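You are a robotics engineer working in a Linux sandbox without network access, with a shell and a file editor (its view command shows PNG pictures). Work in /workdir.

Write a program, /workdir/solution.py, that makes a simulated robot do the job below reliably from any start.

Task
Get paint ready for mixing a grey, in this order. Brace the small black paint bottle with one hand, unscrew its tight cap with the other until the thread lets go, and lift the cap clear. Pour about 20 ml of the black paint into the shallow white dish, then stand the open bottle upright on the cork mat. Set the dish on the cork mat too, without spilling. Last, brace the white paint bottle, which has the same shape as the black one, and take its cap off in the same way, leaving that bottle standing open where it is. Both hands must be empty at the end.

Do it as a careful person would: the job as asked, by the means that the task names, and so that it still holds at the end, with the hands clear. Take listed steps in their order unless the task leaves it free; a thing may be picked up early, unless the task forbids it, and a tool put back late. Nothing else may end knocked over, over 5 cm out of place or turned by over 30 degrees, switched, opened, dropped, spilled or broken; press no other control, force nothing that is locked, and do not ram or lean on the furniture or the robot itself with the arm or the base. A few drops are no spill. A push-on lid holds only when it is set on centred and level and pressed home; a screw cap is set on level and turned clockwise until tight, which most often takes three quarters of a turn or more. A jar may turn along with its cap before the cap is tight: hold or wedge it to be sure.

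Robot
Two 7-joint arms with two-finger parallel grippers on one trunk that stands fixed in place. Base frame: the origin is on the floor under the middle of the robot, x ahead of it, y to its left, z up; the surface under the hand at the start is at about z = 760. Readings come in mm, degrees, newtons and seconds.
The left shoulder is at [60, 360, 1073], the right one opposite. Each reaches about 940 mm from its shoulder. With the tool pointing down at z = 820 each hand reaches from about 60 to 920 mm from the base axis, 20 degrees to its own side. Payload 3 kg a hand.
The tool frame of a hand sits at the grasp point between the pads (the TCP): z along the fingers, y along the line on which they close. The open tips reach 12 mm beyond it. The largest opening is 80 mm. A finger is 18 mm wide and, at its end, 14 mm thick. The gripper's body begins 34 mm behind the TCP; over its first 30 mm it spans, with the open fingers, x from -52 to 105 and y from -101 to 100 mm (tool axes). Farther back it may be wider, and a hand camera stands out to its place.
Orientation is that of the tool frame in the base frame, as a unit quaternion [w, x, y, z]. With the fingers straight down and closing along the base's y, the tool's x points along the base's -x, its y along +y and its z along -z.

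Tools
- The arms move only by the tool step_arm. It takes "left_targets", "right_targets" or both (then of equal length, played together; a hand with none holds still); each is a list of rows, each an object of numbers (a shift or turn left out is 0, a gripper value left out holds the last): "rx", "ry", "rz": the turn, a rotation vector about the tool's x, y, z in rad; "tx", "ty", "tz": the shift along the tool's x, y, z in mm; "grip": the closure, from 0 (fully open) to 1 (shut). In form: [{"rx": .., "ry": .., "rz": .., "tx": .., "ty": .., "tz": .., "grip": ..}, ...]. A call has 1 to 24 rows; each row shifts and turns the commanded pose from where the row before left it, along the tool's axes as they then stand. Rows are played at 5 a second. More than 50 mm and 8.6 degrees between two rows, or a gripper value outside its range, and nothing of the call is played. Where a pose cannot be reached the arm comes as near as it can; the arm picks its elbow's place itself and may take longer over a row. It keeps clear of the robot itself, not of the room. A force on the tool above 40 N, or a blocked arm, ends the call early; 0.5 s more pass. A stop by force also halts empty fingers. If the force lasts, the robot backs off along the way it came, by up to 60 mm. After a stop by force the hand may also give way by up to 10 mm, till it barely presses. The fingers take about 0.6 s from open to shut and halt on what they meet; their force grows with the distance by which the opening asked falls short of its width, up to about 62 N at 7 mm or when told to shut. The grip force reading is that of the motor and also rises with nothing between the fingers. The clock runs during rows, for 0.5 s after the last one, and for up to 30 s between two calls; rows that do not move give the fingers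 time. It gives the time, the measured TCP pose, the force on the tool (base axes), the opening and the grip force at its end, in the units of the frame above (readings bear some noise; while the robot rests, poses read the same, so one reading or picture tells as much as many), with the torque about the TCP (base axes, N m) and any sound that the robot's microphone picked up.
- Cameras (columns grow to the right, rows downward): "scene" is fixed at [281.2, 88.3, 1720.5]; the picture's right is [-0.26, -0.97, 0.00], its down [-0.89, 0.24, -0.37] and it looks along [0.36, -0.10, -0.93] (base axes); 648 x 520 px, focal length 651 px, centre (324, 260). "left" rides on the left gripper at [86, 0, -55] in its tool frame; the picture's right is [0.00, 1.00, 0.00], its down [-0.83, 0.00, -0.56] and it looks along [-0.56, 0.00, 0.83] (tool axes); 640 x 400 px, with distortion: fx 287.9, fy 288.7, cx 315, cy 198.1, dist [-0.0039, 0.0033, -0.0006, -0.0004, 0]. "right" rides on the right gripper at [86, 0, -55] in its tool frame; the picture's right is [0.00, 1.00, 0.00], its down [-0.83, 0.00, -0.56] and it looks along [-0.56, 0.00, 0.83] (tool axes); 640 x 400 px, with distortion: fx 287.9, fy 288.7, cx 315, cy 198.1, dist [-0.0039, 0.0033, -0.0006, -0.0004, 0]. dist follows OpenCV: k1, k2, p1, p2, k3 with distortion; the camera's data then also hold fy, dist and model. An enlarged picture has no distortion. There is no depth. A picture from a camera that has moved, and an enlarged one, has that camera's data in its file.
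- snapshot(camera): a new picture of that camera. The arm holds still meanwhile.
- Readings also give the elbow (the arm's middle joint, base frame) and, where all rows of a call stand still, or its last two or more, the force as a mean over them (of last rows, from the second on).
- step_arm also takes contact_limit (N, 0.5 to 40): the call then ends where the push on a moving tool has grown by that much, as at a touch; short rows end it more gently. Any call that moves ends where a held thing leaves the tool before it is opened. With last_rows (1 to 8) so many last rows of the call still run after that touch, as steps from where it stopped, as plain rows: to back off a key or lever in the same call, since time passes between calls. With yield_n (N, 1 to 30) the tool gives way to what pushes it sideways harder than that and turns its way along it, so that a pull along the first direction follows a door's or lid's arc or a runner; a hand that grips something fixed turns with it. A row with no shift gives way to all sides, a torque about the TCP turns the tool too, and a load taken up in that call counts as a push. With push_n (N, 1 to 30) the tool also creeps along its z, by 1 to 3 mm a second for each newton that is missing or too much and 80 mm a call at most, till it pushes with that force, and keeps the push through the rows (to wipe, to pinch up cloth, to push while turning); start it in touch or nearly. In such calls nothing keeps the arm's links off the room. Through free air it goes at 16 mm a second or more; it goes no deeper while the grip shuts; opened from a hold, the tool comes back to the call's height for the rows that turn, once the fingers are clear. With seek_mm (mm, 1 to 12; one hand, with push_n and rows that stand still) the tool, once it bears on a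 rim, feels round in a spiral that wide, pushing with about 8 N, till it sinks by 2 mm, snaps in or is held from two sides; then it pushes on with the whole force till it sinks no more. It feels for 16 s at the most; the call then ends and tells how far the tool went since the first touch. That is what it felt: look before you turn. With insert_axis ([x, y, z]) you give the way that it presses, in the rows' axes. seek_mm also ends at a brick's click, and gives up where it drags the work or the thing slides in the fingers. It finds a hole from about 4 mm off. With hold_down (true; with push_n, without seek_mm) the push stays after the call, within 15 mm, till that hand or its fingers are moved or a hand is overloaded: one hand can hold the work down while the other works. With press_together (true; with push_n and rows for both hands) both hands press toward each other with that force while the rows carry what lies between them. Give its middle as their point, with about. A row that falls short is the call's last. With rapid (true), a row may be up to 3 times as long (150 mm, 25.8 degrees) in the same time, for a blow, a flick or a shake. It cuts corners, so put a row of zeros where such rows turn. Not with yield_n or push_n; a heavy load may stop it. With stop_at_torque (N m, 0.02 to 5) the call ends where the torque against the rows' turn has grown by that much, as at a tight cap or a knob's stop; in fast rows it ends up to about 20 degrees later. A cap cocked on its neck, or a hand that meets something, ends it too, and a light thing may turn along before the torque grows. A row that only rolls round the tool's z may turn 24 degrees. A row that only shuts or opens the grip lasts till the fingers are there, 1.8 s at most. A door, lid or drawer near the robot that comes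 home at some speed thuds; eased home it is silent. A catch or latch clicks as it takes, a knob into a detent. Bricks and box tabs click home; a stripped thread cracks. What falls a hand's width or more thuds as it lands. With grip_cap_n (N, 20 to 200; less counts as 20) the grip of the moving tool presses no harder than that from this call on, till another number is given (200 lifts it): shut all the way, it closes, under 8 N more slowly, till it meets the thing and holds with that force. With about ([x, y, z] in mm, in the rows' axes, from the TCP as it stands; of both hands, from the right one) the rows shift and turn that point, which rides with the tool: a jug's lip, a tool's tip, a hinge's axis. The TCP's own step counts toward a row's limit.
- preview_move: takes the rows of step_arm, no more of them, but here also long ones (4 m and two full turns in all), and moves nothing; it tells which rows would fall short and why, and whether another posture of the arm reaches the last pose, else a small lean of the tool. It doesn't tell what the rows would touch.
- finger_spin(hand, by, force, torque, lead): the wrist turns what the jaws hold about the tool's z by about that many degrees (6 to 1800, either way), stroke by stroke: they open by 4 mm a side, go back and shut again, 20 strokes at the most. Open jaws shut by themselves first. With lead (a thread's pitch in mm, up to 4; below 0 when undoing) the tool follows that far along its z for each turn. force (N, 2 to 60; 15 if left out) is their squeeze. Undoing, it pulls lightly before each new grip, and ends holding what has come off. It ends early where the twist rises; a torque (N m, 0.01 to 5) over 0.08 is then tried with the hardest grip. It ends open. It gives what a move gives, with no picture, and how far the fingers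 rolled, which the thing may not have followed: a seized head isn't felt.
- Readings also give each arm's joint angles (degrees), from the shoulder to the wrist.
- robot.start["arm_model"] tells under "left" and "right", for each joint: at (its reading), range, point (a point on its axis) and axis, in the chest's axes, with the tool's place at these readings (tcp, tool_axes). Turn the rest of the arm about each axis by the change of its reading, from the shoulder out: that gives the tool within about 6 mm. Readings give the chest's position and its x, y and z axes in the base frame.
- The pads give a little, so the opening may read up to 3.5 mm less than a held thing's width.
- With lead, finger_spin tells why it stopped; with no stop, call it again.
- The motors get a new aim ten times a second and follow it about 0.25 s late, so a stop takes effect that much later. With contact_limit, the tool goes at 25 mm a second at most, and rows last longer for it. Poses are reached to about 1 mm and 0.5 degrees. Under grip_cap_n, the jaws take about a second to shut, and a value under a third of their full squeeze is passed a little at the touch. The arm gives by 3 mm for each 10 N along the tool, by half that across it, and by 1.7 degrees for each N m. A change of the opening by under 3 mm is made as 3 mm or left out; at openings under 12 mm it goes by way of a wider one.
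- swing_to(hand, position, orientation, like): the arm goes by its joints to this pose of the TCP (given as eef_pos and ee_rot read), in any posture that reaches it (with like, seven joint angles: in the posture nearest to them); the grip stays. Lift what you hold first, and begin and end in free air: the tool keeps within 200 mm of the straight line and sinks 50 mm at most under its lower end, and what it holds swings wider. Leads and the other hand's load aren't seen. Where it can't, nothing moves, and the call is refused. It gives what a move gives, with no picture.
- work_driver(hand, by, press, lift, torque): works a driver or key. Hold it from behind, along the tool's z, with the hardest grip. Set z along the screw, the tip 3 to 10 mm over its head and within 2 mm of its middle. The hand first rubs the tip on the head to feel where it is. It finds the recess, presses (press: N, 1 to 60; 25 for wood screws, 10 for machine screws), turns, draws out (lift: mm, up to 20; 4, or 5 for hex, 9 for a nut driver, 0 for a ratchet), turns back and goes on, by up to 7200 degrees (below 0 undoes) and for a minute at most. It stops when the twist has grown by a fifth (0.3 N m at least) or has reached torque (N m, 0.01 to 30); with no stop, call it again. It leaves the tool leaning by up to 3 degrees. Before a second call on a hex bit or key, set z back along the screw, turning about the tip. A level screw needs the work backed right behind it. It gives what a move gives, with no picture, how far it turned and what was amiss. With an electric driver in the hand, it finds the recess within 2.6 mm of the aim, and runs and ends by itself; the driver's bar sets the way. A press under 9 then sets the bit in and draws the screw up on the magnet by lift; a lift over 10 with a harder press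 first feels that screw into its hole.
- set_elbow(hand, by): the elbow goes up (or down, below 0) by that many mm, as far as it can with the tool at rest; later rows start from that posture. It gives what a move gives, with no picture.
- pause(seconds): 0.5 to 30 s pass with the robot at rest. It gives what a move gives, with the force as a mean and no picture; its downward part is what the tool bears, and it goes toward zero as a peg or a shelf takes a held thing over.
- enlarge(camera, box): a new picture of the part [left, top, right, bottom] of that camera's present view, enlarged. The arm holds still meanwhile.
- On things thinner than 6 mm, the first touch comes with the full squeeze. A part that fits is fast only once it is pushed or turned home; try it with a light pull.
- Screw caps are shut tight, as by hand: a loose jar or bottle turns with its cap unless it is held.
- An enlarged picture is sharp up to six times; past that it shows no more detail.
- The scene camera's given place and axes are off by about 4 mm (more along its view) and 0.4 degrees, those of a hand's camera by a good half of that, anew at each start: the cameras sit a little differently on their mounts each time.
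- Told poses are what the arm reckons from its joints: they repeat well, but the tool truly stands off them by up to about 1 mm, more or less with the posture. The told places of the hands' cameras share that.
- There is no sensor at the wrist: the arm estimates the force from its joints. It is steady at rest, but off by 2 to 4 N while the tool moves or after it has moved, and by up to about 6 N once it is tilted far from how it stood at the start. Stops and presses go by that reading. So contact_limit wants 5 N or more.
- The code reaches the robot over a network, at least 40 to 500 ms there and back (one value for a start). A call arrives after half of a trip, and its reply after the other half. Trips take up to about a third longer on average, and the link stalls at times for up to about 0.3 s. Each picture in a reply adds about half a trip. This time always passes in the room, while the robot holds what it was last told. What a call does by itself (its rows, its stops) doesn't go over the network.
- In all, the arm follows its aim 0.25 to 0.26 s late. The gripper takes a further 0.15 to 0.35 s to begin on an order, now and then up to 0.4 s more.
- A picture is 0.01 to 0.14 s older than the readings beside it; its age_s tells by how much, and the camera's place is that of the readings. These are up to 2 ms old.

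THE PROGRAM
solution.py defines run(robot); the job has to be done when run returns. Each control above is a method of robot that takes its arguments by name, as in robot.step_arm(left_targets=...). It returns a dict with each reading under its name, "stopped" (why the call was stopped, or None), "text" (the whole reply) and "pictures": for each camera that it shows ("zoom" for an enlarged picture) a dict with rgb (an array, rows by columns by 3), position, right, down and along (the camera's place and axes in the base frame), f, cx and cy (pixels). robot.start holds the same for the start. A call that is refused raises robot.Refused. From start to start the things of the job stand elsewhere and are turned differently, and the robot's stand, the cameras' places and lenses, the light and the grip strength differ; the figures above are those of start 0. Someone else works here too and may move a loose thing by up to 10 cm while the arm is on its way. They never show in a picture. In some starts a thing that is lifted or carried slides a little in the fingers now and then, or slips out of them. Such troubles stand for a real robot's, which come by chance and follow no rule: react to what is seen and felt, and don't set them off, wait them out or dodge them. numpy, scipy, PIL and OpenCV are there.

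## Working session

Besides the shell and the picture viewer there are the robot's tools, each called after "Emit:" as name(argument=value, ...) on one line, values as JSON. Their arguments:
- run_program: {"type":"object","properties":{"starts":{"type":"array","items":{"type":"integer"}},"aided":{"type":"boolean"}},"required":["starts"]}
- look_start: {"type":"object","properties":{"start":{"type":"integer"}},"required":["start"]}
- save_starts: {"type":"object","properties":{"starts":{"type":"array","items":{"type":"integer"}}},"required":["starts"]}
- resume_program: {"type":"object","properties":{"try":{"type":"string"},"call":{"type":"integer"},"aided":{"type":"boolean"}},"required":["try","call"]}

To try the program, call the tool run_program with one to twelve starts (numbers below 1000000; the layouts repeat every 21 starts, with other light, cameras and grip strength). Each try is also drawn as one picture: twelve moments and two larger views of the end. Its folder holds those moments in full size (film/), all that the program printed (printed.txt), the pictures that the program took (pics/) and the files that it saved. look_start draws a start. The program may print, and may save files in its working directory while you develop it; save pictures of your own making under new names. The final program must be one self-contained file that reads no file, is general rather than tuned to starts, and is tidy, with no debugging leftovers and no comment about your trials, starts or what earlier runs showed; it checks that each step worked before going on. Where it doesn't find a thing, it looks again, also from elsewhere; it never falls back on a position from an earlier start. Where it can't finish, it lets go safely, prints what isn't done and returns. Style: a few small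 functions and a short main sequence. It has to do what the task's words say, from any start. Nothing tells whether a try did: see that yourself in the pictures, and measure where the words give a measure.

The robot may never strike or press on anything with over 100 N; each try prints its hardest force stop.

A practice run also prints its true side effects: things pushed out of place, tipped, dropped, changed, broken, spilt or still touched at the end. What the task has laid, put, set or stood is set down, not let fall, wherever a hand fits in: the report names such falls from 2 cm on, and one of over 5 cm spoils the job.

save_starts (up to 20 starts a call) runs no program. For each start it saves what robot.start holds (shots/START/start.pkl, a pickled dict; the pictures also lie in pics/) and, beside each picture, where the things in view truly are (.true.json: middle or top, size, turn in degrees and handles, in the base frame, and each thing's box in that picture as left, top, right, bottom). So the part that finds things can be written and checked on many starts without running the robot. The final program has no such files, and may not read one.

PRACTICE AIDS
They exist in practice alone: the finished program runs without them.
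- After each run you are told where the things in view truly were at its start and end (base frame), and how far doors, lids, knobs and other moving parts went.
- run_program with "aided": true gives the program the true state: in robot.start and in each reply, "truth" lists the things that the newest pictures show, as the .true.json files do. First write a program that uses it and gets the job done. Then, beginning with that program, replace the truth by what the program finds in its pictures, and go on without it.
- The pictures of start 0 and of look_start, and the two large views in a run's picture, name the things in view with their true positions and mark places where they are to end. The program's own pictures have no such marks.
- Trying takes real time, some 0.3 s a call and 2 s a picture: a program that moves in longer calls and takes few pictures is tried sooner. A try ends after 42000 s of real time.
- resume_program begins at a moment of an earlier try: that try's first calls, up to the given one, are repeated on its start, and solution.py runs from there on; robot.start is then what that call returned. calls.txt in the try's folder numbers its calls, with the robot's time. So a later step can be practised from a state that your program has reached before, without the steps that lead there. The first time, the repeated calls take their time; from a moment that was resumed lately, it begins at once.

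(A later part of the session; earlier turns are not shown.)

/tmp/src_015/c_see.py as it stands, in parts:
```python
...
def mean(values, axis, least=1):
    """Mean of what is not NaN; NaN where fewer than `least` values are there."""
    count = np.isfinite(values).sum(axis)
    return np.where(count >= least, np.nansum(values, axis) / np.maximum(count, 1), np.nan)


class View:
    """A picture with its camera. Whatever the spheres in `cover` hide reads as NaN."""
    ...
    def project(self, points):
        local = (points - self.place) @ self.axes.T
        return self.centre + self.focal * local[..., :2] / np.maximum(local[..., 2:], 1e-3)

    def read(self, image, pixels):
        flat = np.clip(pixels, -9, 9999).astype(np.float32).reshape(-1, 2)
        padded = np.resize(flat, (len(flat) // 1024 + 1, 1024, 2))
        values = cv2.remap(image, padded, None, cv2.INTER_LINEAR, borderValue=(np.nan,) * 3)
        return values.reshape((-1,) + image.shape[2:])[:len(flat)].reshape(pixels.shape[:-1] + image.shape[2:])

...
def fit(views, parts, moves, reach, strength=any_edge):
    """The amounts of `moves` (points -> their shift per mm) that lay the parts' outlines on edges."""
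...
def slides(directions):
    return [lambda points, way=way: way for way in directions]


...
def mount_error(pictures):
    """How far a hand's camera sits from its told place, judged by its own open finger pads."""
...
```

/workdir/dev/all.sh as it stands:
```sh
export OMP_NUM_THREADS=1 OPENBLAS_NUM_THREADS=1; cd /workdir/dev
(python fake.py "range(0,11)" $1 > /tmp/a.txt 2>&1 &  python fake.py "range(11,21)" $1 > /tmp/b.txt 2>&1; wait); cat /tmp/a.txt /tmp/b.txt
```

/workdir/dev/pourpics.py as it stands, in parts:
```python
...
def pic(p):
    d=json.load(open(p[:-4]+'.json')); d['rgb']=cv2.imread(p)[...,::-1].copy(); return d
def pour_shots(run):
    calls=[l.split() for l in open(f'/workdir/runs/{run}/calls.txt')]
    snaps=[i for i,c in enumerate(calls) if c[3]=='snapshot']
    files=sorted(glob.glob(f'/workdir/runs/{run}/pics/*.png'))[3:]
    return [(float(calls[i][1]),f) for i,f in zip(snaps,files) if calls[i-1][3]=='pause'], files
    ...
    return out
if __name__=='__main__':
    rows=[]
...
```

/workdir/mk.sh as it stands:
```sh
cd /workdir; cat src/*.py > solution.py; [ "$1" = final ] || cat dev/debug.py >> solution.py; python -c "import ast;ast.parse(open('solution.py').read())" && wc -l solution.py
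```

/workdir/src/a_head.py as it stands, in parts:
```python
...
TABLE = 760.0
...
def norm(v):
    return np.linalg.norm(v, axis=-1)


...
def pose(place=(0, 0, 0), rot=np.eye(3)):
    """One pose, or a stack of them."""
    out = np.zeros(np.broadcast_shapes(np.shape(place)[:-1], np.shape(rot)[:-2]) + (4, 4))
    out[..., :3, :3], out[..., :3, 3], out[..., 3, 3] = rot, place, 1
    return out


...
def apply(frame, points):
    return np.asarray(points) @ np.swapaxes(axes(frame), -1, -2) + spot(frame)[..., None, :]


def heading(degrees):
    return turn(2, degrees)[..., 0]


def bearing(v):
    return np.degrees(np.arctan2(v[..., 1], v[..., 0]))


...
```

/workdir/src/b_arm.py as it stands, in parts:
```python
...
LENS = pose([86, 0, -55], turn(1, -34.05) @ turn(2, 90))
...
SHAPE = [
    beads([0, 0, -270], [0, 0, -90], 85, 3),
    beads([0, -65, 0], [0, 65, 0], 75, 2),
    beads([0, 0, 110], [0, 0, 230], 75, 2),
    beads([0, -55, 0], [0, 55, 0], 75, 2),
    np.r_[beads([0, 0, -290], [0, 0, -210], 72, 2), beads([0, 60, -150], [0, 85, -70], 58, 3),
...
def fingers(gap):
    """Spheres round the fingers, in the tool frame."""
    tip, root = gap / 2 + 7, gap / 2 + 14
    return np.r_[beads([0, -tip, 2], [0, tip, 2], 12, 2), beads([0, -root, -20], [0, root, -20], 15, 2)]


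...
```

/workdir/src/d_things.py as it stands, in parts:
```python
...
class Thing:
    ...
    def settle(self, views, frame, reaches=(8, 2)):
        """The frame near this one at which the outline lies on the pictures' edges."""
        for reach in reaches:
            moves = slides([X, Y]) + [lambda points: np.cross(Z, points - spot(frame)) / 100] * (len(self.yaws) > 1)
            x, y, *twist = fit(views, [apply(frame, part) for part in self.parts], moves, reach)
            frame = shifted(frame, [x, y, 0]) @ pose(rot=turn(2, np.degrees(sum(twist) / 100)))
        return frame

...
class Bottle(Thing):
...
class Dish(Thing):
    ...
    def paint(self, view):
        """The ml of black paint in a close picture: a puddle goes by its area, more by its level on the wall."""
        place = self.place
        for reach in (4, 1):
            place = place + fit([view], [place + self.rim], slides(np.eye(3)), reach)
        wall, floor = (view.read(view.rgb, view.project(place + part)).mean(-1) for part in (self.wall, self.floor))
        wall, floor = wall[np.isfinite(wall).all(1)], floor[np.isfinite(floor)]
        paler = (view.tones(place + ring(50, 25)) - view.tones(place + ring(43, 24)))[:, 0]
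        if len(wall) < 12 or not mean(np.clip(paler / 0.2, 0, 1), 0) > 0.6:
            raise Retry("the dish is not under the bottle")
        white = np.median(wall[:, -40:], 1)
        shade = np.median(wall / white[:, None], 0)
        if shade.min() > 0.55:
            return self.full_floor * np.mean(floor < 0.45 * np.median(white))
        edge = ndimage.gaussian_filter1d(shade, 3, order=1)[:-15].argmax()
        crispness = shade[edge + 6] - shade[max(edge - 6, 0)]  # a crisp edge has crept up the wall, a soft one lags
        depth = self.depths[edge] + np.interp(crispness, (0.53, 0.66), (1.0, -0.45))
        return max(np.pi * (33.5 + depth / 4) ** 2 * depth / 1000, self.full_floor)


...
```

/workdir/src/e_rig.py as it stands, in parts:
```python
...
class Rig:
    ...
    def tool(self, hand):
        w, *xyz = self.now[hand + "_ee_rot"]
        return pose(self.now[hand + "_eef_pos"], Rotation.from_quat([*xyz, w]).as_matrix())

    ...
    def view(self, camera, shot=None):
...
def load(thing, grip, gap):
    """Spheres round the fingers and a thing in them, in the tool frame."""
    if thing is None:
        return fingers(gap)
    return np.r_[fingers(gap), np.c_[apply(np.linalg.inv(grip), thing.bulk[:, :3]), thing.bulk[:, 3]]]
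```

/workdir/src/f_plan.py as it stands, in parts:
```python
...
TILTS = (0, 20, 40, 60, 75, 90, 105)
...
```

View /tmp/m.png

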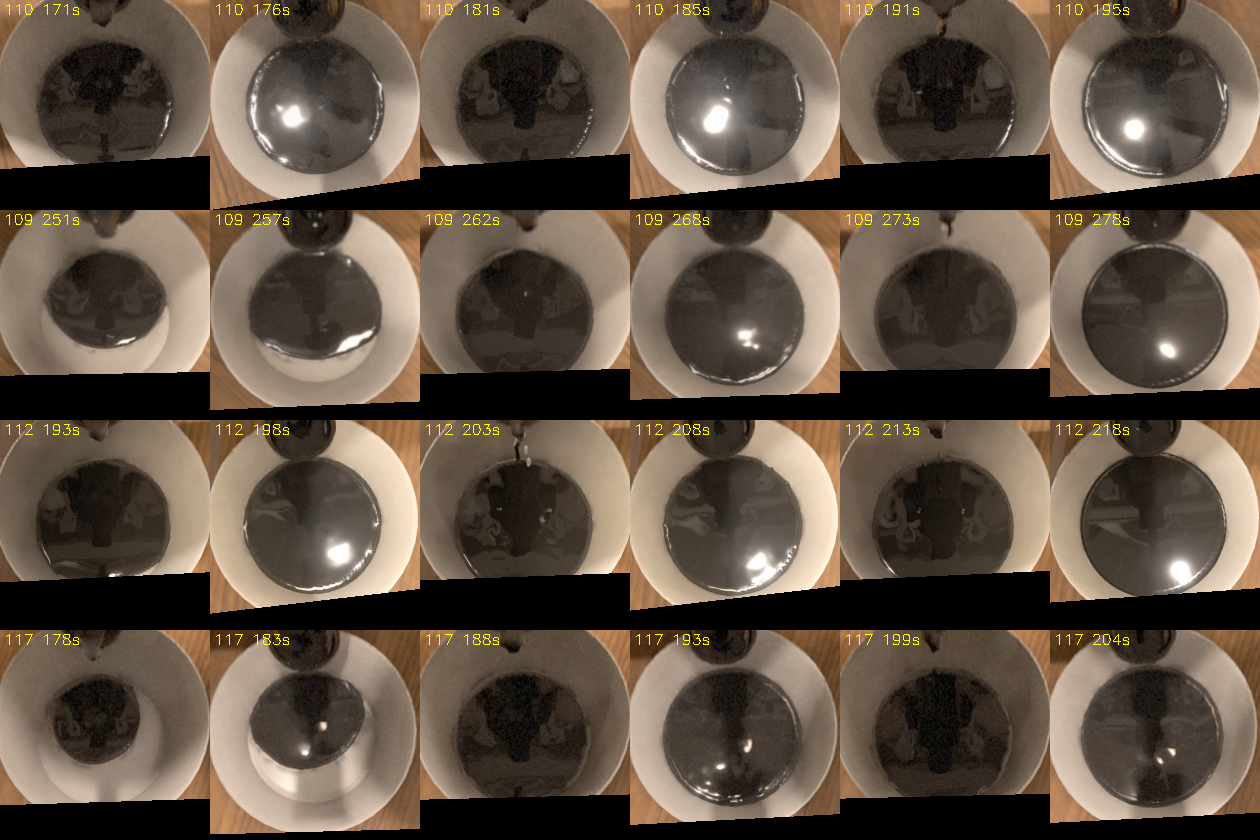

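```bash
cd /workdir; ls runs | sed 's/_start.*//' | uniq -c | tr '\n' ' '; echo; for r in runs/01[4-8]_* runs/020_*; do [ -f $r/log.txt ] && { echo -n "${r#runs/}: "; grep -o "gauge *[0-9.]* ml tilt [0-9.]*" $r/log.txt | awk '$2>0.2{printf "%.1f@%.1f ",$2,$5}'; echo; }; done; cat dev/t20.py | head -40
```

```text
      1 003       1 004       1 005       1 006      12 007       9 008       1 009       1 010       1 011       6 012       6 013       6 014       9 015       3 016      12 017       3 018      12 019       1 020       1 021       1 022       1 023       1 024      12 025 
014_start10: 0.3@70.0 1.2@75.0 1.8@80.0 0.8@85.0 4.8@90.0 14.6@95.0 16.1@75.0 19.8@96.7 21.0@76.7 
014_start11: 2.6@90.0 15.0@95.0 15.8@75.0 16.1@96.8 20.6@76.8 
014_start6: 
014_start7: 3.4@90.0 13.4@95.0 15.0@75.0 19.4@97.1 20.2@77.1 
014_start8: 0.7@85.0 7.0@90.0 6.8@70.0 20.6@95.0 23.1@75.0 
014_start9: 0.7@85.0 6.2@90.0 6.9@70.0 16.9@95.0 20.2@75.0 
015_start48: 0.3@70.0 0.3@75.0 0.5@80.0 2.9@85.0 8.0@90.0 11.1@70.0 13.4@93.6 20.6@73.6 
015_start54: 0.3@65.0 0.3@85.0 8.0@90.0 9.3@70.0 9.2@94.3 15.8@74.3 13.0@96.1 19.2@76.1 
015_start55: 1.1@85.0 8.8@90.0 7.6@70.0 16.9@94.9 19.8@74.9 
015_start56: 0.4@85.0 14.6@90.0 14.6@70.0 18.6@92.3 18.8@72.3 22.5@93.0 23.3@73.0 
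015_start57: 0.2@50.0 0.5@55.0 1.5@60.0 1.2@65.0 4.2@90.0 13.0@95.0 15.8@75.0 16.6@96.8 19.8@76.8 
015_start59: 7.6@90.0 8.4@70.0 14.2@94.6 15.8@74.6 20.2@96.5 20.7@76.5 
015_start60: 0.5@75.0 0.8@80.0 1.9@85.0 12.6@90.0 12.6@70.0 19.4@93.0 21.4@73.0 
015_start61: 0.2@80.0 2.6@85.0 11.1@90.0 12.6@70.0 16.6@93.0 19.2@73.0 
015_start62: 0.5@80.0 2.7@85.0 5.4@90.0 11.4@70.0 16.1@93.5 20.6@73.5 
016_start14: 0.4@85.0 4.2@90.0 11.1@95.0 11.4@75.0 16.9@98.5 16.5@78.5 21.2@100.0 22.1@80.0 
016_start19: 0.5@85.0 7.2@90.0 8.1@70.0 11.4@94.8 15.8@74.8 17.4@96.6 19.2@76.6 
016_start9: 7.5@90.0 8.3@70.0 15.8@94.7 15.8@74.7 20.2@96.5 23.0@76.5 
017_start63: 9.9@90.0 8.8@70.0 18.2@94.5 20.6@74.5 
017_start64: 7.7@90.0 7.3@70.0 8.8@95.0 16.6@75.0 14.6@96.5 19.2@76.5 
017_start65: 1.1@85.0 9.9@90.0 15.8@70.0 8.0@91.8 16.1@71.8 12.6@93.5 21.0@73.5 
017_start66: 2.6@85.0 10.3@90.0 16.1@70.0 15.8@91.7 16.9@71.7 19.0@93.0 22.4@73.0 
017_start67: 10.3@90.0 11.1@70.0 19.0@93.6 20.6@73.6 
017_start68: 0.3@75.0 0.8@85.0 10.3@90.0 11.1@70.0 16.9@93.6 20.6@73.6 
017_start70: 0.6@85.0 8.8@90.0 10.0@70.0 6.9@94.0 8.4@74.0 13.4@98.7 16.1@78.7 20.0@100.4 21.6@80.4 
017_start71: 7.8@90.0 8.3@70.0 15.8@94.7 16.6@74.7 20.2@96.2 19.6@76.2 
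017_start72: 8.6@90.0 9.9@70.0 14.2@94.1 16.6@74.1 12.6@95.6 19.6@75.6 
017_start73: 0.4@55.0 2.0@60.0 2.4@65.0 1.8@70.0 6.8@90.0 8.0@70.0 13.0@94.8 15.8@74.8 23.4@96.6 19.6@76.6 
017_start74: 10.2@90.0 8.0@70.0 15.8@94.8 16.9@74.8 20.6@96.2 20.4@76.2 
017_start79: 0.5@75.0 0.2@80.0 6.5@90.0 10.3@70.0 10.1@93.9 15.8@73.9 10.5@95.7 22.0@75.7 
018_start6: 3.2@85.0 12.6@90.0 11.4@70.0 19.8@93.5 23.6@73.5 
018_start8: 0.4@80.0 2.2@85.0 11.6@90.0 15.0@70.0 8.8@92.1 15.8@72.1 16.9@94.0 23.9@74.0 
018_start9: 1.6@85.0 9.2@90.0 9.5@70.0 16.1@94.2 19.8@74.2 
020_start100: 0.3@55.0 1.9@60.0 3.1@65.0 0.5@85.0 7.9@90.0 14.0@70.0 16.6@92.3 15.3@72.3 17.4@94.1 20.2@74.1 
"""Best slide per picture of a held thing."""
from sh import *
import re,collections
def best(th,view,frame):
    shifts = box(range(-2, 5, 2), (-1, 0, 1), range(-30, 5))
    c = np.array([sum(view.contrast(apply(frame, part + shift)) for part in th.parts) for shift in shifts])
    return shifts[c.argmax(),2], c[shifts[:,2]<-5].max()/c[shifts[:,2]>=-5].max()
for d in sorted(glob.glob('/workdir/runs/01[57]*'))[int(sys.argv[1])::2]:
    run=d.split('/')[-1]; S=shots(run); L=open(d+'/log.txt').read(); o=[]
    for n in [int(x) for x in re.findall(r'\[(\d+) \d+s\] gauge',L)]:
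        s=S[n]; h=s['camera']; th=Bottle('b',-1); th.parts=th.open_parts
        v=View(s['picture'],s['err'][h]); tool=pose(s['picture']['position'],np.array([s['picture'][k] for k in('right','down','along')]).T)@np.linalg.inv(LENS)
        o.append(best(th,v,s['aim'][h]@np.linalg.inv(s['grip'][h])))
    o=np.array(o); print(run,o[:,0].astype(int).tolist(),'%.2f'%o[:,1].max())
```

```bash
cd /workdir; cat > dev/regauge.py <<'E'
import sys; sys.path.insert(0,'/workdir/dev')
from pourpics import *
def sequence(run):
    sh,files=pour_shots(run); cam=sh[0][1].split('_')[-1][:-4]
    err=mount_error([pic(f) for f in files[:6] if cam in f.split('/')[-1]])
    # dish place from the look just before the first gauge
    i=files.index(sh[0][1]); f0=[f for f in files[i-3:i] if cam in f.split('/')[-1]][0]
    p=pic(sh[0][1]); lens=pose(p['position'],np.array([p[k] for k in('right','down','along')]).T); tool=lens@np.linalg.inv(LENS)
    best=None
    for g in Bottle.grips:
        fr=tool@np.linalg.inv(g); tilt=np.degrees(np.arccos(fr[2,2]))
        if best is None or abs(tilt-45)<best[0]: best=(abs(tilt-45),g,fr)
    _,g,fr=best
    lip=apply(fr,[[9.5,0,96]])[0]; yaw=bearing(fr[:3,1])-90
    place=lip-heading(yaw)*np.interp(45,TILTS,(-78, -52, -16, -10, -10, -8, -5)); place[2]=TABLE
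    d=Dish('d'); d.frame=pose(place); d.frame=d.settle([View(pic(f0),err)],d.frame,(10,3,1))
    out=[]
    for t,f in sh:
        p=pic(f); lens=pose(p['position'],np.array([p[k] for k in('right','down','along')]).T); tool=lens@np.linalg.inv(LENS)
        fr=tool@np.linalg.inv(g); tilt=np.degrees(np.arccos(fr[2,2]))
        cover=np.r_[SHAPE[-1],load(Bottle('b'),g,34)]; cover=np.c_[apply(tool,cover[:,:3]),cover[:,3]]
        v=View(p,err,cover)
        try: a=d.paint(v)
        except Retry: a=np.nan
        out.append((tilt,a,v,d))
    return out
if __name__=='__main__':
    for run in sys.argv[1:]:
        print(run[4:],' '.join('%.1f@%.1f'%(a,t) for t,a,_,_ in sequence(run) if t>=69 and not a<0.9),flush=True)
E
export OMP_NUM_THREADS=1; python dev/regauge.py $(cd runs; ls -d 025_* 019_*)
```

```text
start100 1.7@70.1 9.0@89.9 14.0@70.2 14.0@92.4 15.4@72.6 17.8@94.2 20.6@74.3
start101 1.0@85.1 7.9@90.1 14.0@70.0 14.0@92.5 15.4@72.4 18.2@94.3 20.2@74.3
start102 8.2@90.2 14.0@70.3 14.0@92.4 15.8@72.3 16.5@94.0 18.5@74.2
start103 7.4@90.3 8.7@70.0 15.8@94.4 16.1@74.6 19.8@95.8 20.2@76.0
start104 1.3@85.1 7.0@90.1 7.6@70.4 14.0@95.3 15.8@75.3 14.0@96.5 18.8@76.7
start105 1.4@85.4 10.7@90.1 14.0@70.3 15.4@92.6 16.1@72.7 20.2@93.9 20.1@74.1
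start106 14.0@90.0 14.0@70.0 16.9@92.4 16.1@72.3 20.2@94.1 20.2@74.1
start107 3.9@85.0 14.0@89.9 16.1@70.0 16.9@91.6 19.2@71.8
start96 8.3@90.1 9.7@70.2 14.0@93.9 15.2@74.0 14.0@95.6 18.8@75.5
start97 9.4@90.2 14.0@70.2 14.0@92.5 14.9@72.5 17.8@94.3 20.2@74.7
start98 3.0@85.1 15.4@90.0 14.6@70.2 19.0@92.6 19.2@72.7
start99 3.7@85.3 14.0@90.3 14.6@70.3 17.8@92.6 20.6@72.5
start108 4.5@90.1 14.0@94.9 15.8@75.2 16.1@96.8 21.0@77.0
start109 9.1@90.0 10.5@69.9 14.0@93.7 16.1@73.8 20.2@95.5 24.1@75.3
start110 1.1@75.1 1.0@80.2 2.6@85.1 15.8@90.0 15.4@70.1 16.5@91.7 16.5@72.1 20.6@93.3 26.0@73.2
start111 8.1@89.9 8.7@70.2 16.1@94.3 16.1@74.5 19.2@95.9 20.4@76.0
start112 5.3@90.1 15.4@95.1 15.4@75.1 16.1@96.7 16.5@76.5 20.2@98.0 19.6@78.1
start113 7.4@90.3 7.9@70.0 15.4@94.8 16.1@75.0 18.6@96.2 21.0@76.3
start114 2.8@84.9 14.0@90.0 14.0@69.7 16.9@92.1 21.0@72.2
start115 6.2@90.1 9.5@70.1 14.0@93.9 15.8@74.2 14.0@95.7 16.5@75.8 14.0@98.2 19.9@78.3
start116 6.2@85.1 15.8@90.1 15.4@70.4 18.2@91.7 19.8@71.9
start117 6.8@89.8 8.6@70.0 14.0@94.6 16.5@74.7 14.0@96.2 20.2@76.0
start118 2.6@89.9 14.0@95.2 14.0@75.3 14.6@97.5 16.1@77.7 20.2@99.0 20.4@79.2
start119 5.9@90.2 6.3@70.3 14.0@95.1 14.2@75.2 16.9@97.5 20.2@77.7
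```

```bash
cd /workdir; cat > dev/crisp.py <<'E'
import sys; sys.path.insert(0,'/workdir/dev')
from regauge import *
import pickle
def profile(d,view):
    place=d.place
    for reach in (4,1): place=place+fit([view],[place+d.rim],slides(np.eye(3)),reach)
    wall=view.read(view.rgb,view.project(place+d.wall)).mean(-1); wall=wall[np.isfinite(wall).all(1)]
    white=np.median(wall[:,-40:],1); return np.median(wall/white[:,None],0)
out={}
for run in sys.argv[2:]:
    seq=sequence(run); rows=[]
    for k,(t,a,v,d) in enumerate(seq):
        if k and t<seq[k-1][0] and a>5: rows.append((seq[k-1][0],a,profile(d,v)))
    # later close pictures of the dish, after it has stood
    sh,files=pour_shots(run); d=seq[0][3]; later=[]
    for f in files[files.index(sh[-1][1])+1:]:
        cam=f.split('_')[-1][:-4]
        if cam=='scene': continue
        p=pic(f); err=mount_error([pic(g) for g in files[:6] if cam in g.split('/')[-1]]) if norm(np.array(p['position'])-d.place)<230 else None
        if err is None: continue
        lens=pose(p['position'],np.array([p[k] for k in('right','down','along')]).T); tool=lens@np.linalg.inv(LENS)
        cover=np.r_[SHAPE[-1],fingers(17)]; cover=np.c_[apply(tool,cover[:,:3]),cover[:,3]]
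        v=View(p,err,cover)
        try: later.append((os.path.basename(f),d.paint(v),profile(d,v),norm(v.place-d.place)))
        except Exception as e: pass
        if len(later)==2: break
    out[run]=(rows,later)
pickle.dump(out,open(sys.argv[1],'wb'))
E
export OMP_NUM_THREADS=1; nproc; (python dev/crisp.py /tmp/c1.pkl $(cd runs; ls -d 025_*) & python dev/crisp.py /tmp/c2.pkl $(cd runs; ls -d 019_*); wait)
python - <<'E'
import pickle,numpy as np
from scipy import ndimage
D={**pickle.load(open('/tmp/c2.pkl','rb')),**pickle.load(open('/tmp/c1.pkl','rb'))}
def st(s):
    e=ndimage.gaussian_filter1d(s,3,order=1)[:-15].argmax(); c=s[e+6]-s[max(e-6,0)]
    return 'e%.1f c%.2f lo%.2f'%(e/10,c,s[:e+1].min())
for r,(rows,later) in D.items():
    print(r[9:],' | '.join('%.1f@%.1f %s'%(a,t,st(s)) for t,a,s in rows[-2:]),' || ',' | '.join('%.1f %s d%.0f'%(a,st(s),dd) for f,a,s,dd in later))
E
```

```text
1
100 15.4@92.4 e3.1 c0.44 lo0.25 | 20.6@94.2 e4.4 c0.45 lo0.20  ||  19.0 e4.0 c0.38 lo0.17 d207 | 19.4 e4.1 c0.42 lo0.22 d212
101 15.4@92.5 e3.1 c0.48 lo0.24 | 20.2@94.3 e4.3 c0.50 lo0.20  ||  24.3 e5.3 c0.36 lo0.17 d203 | 23.9 e5.2 c0.48 lo0.26 d167
102 15.8@92.4 e3.2 c0.51 lo0.26 | 18.5@94.0 e4.2 c0.56 lo0.20  ||  19.0 e4.0 c0.41 lo0.20 d205 | 20.2 e4.3 c0.50 lo0.21 d195
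103 16.1@94.4 e3.3 c0.47 lo0.25 | 20.2@95.8 e4.3 c0.50 lo0.20  ||  19.4 e4.1 c0.40 lo0.20 d211 | 19.4 e4.1 c0.39 lo0.21 d183
104 15.8@95.3 e3.2 c0.41 lo0.28 | 18.8@96.5 e5.4 c0.66 lo0.18  ||  23.9 e5.2 c0.39 lo0.15 d208 | 23.5 e5.1 c0.30 lo0.31 d228
105 16.1@92.6 e3.3 c0.46 lo0.26 | 20.1@93.9 e5.6 c0.65 lo0.16  ||  24.8 e5.4 c0.38 lo0.17 d206 | 25.2 e5.5 c0.44 lo0.29 d167
106 16.1@92.4 e3.3 c0.32 lo0.31 | 20.2@94.1 e4.3 c0.28 lo0.30  ||  17.4 e3.6 c0.42 lo0.21 d211 | 19.8 e4.2 c0.46 lo0.31 d172
107 16.1@89.9 e3.3 c0.28 lo0.29 | 19.2@91.6 e5.5 c0.67 lo0.13  ||  24.8 e5.4 c0.35 lo0.17 d206 | 24.8 e5.4 c0.34 lo0.33 d169
96 15.2@93.9 e3.2 c0.54 lo0.26 | 18.8@95.6 e4.1 c0.54 lo0.25  ||  19.4 e4.1 c0.46 lo0.18 d209 | 19.0 e4.0 c0.42 lo0.27 d230
97 14.9@92.5 e3.1 c0.54 lo0.22 | 20.2@94.3 e4.3 c0.52 lo0.19  ||  19.4 e4.1 c0.38 lo0.19 d203 | 19.4 e4.1 c0.45 lo0.28 d167
98 14.6@90.0 e2.9 c0.48 lo0.26 | 19.2@92.6 e5.5 c0.75 lo0.13  ||  24.8 e5.4 c0.53 lo0.17 d209 | 23.8 e5.4 c0.55 lo0.25 d168
99 14.6@90.3 e2.9 c0.26 lo0.31 | 20.6@92.6 e4.4 c0.36 lo0.25  ||  23.9 e5.2 c0.40 lo0.15 d206 | 23.5 e5.1 c0.50 lo0.25 d164
108 15.8@94.9 e3.2 c0.32 lo0.29 | 21.0@96.8 e4.5 c0.31 lo0.18  ||  20.2 e4.3 c0.36 lo0.21 d203 | 19.0 e4.0 c0.33 lo0.30 d170
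109 16.1@93.7 e3.3 c0.35 lo0.24 | 24.1@95.5 e5.6 c0.56 lo0.17  ||  25.6 e5.6 c0.27 lo0.17 d208 | 23.0 e5.7 c0.59 lo0.23 d166
110 16.5@91.7 e3.4 c0.43 lo0.33 | 26.0@93.3 e5.7 c0.39 lo0.32  ||  27.8 e6.1 c0.46 lo0.16 d208 | 27.8 e6.1 c0.45 lo0.27 d168
111 16.1@94.3 e3.3 c0.48 lo0.24 | 20.4@95.9 e5.8 c0.69 lo0.21  ||  25.7 e5.7 c0.54 lo0.16 d208 | 5.8 e6.5 c0.22 lo0.65 d189
112 16.5@96.7 e3.4 c0.42 lo0.24 | 19.6@98.0 e5.6 c0.71 lo0.14  ||  25.6 e5.6 c0.51 lo0.14 d211 | 25.2 e5.5 c0.49 lo0.25 d172
113 16.1@94.8 e3.3 c0.37 lo0.24 | 21.0@96.2 e4.5 c0.34 lo0.21  ||  20.6 e4.4 c0.25 lo0.18 d209 | 19.4 e4.1 c0.35 lo0.34 d171
114 14.0@90.0 e2.5 c0.38 lo0.26 | 21.0@92.1 e4.5 c0.48 lo0.21  ||  20.6 e4.4 c0.42 lo0.18 d209 | 20.2 e4.3 c0.46 lo0.31 d171
115 16.5@95.7 e3.4 c0.25 lo0.22 | 19.9@98.2 e5.6 c0.65 lo0.09  ||  24.8 e5.4 c0.30 lo0.17 d205 | 25.2 e5.5 c0.39 lo0.30 d167
116 15.4@90.1 e3.1 c0.30 lo0.25 | 19.8@91.7 e4.2 c0.43 lo0.25  ||  19.0 e4.0 c0.35 lo0.17 d216 | 19.0 e4.0 c0.41 lo0.32 d175
117 16.5@94.6 e3.4 c0.39 lo0.26 | 20.2@96.2 e4.3 c0.49 lo0.22  ||  19.8 e4.2 c0.39 lo0.19 d213 | 19.8 e4.2 c0.39 lo0.31 d172
118 16.1@97.5 e3.3 c0.37 lo0.23 | 20.4@99.0 e5.8 c0.71 lo0.14  ||  26.0 e5.7 c0.49 lo0.17 d206 | 24.5 e5.7 c0.56 lo0.27 d164
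119 14.2@95.1 e2.8 c0.35 lo0.28 | 20.2@97.5 e4.3 c0.48 lo0.21  ||  21.4 e4.6 c0.33 lo0.16 d204 | 18.6 e3.9 c0.32 lo0.35 d165
```

```bash
cd /workdir; python - <<'E'
def sub(path, old, new):
    s=open(path).read(); assert s.count(old)==1,(path,old); open(path,'w').write(s.replace(old,new))
sub('src/d_things.py','''        edge = ndimage.gaussian_filter1d(shade, 3, order=1)[:-15].argmax()
        crispness = shade[edge + 6] - shade[max(edge - 6, 0)]  # a crisp edge has crept up the wall, a soft one lags
        depth = self.depths[edge] + np.interp(crispness, (0.53, 0.66), (1.0, -0.45))
''','''        edge = self.depths[ndimage.gaussian_filter1d(shade, 3, order=1)[:-15].argmax()]
        depth = edge + np.interp(edge, (4.3, 5.4), (1, 0))  # a shallow layer's rounded edge lies under its level
''')
E
bash mk.sh final; export OMP_NUM_THREADS=1; python dev/regauge.py $(cd runs; ls -d 025_* 019_*) | awk '{print $1, $(NF-2), $NF}' | tr '\n' ';'
```

```text
1310 solution.py
start100 15.4@72.6 20.2@74.3;start101 15.4@72.4 20.2@74.3;start102 15.8@72.3 19.8@74.2;start103 16.1@74.6 20.2@76.0;start104 15.8@75.3 20.6@76.7;start105 16.1@72.7 21.4@74.1;start106 16.1@72.3 20.2@74.1;start107 16.1@70.0 21.0@71.8;start96 15.8@74.0 19.4@75.5;start97 15.4@72.5 20.2@74.7;start98 14.6@70.2 21.0@72.7;start99 14.6@70.3 20.2@72.5;start108 15.8@75.2 20.3@77.0;start109 16.1@73.8 21.4@75.3;start110 16.5@72.1 21.8@73.2;start111 16.1@74.5 22.3@76.0;start112 16.5@76.5 21.4@78.1;start113 16.1@75.0 20.3@76.3;start114 14.0@69.7 20.3@72.2;start115 16.5@75.8 21.4@78.3;start116 15.4@70.4 19.8@71.9;start117 16.5@74.7 20.2@76.0;start118 16.1@77.7 22.3@79.2;start119 14.2@75.2 20.2@77.7;
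```

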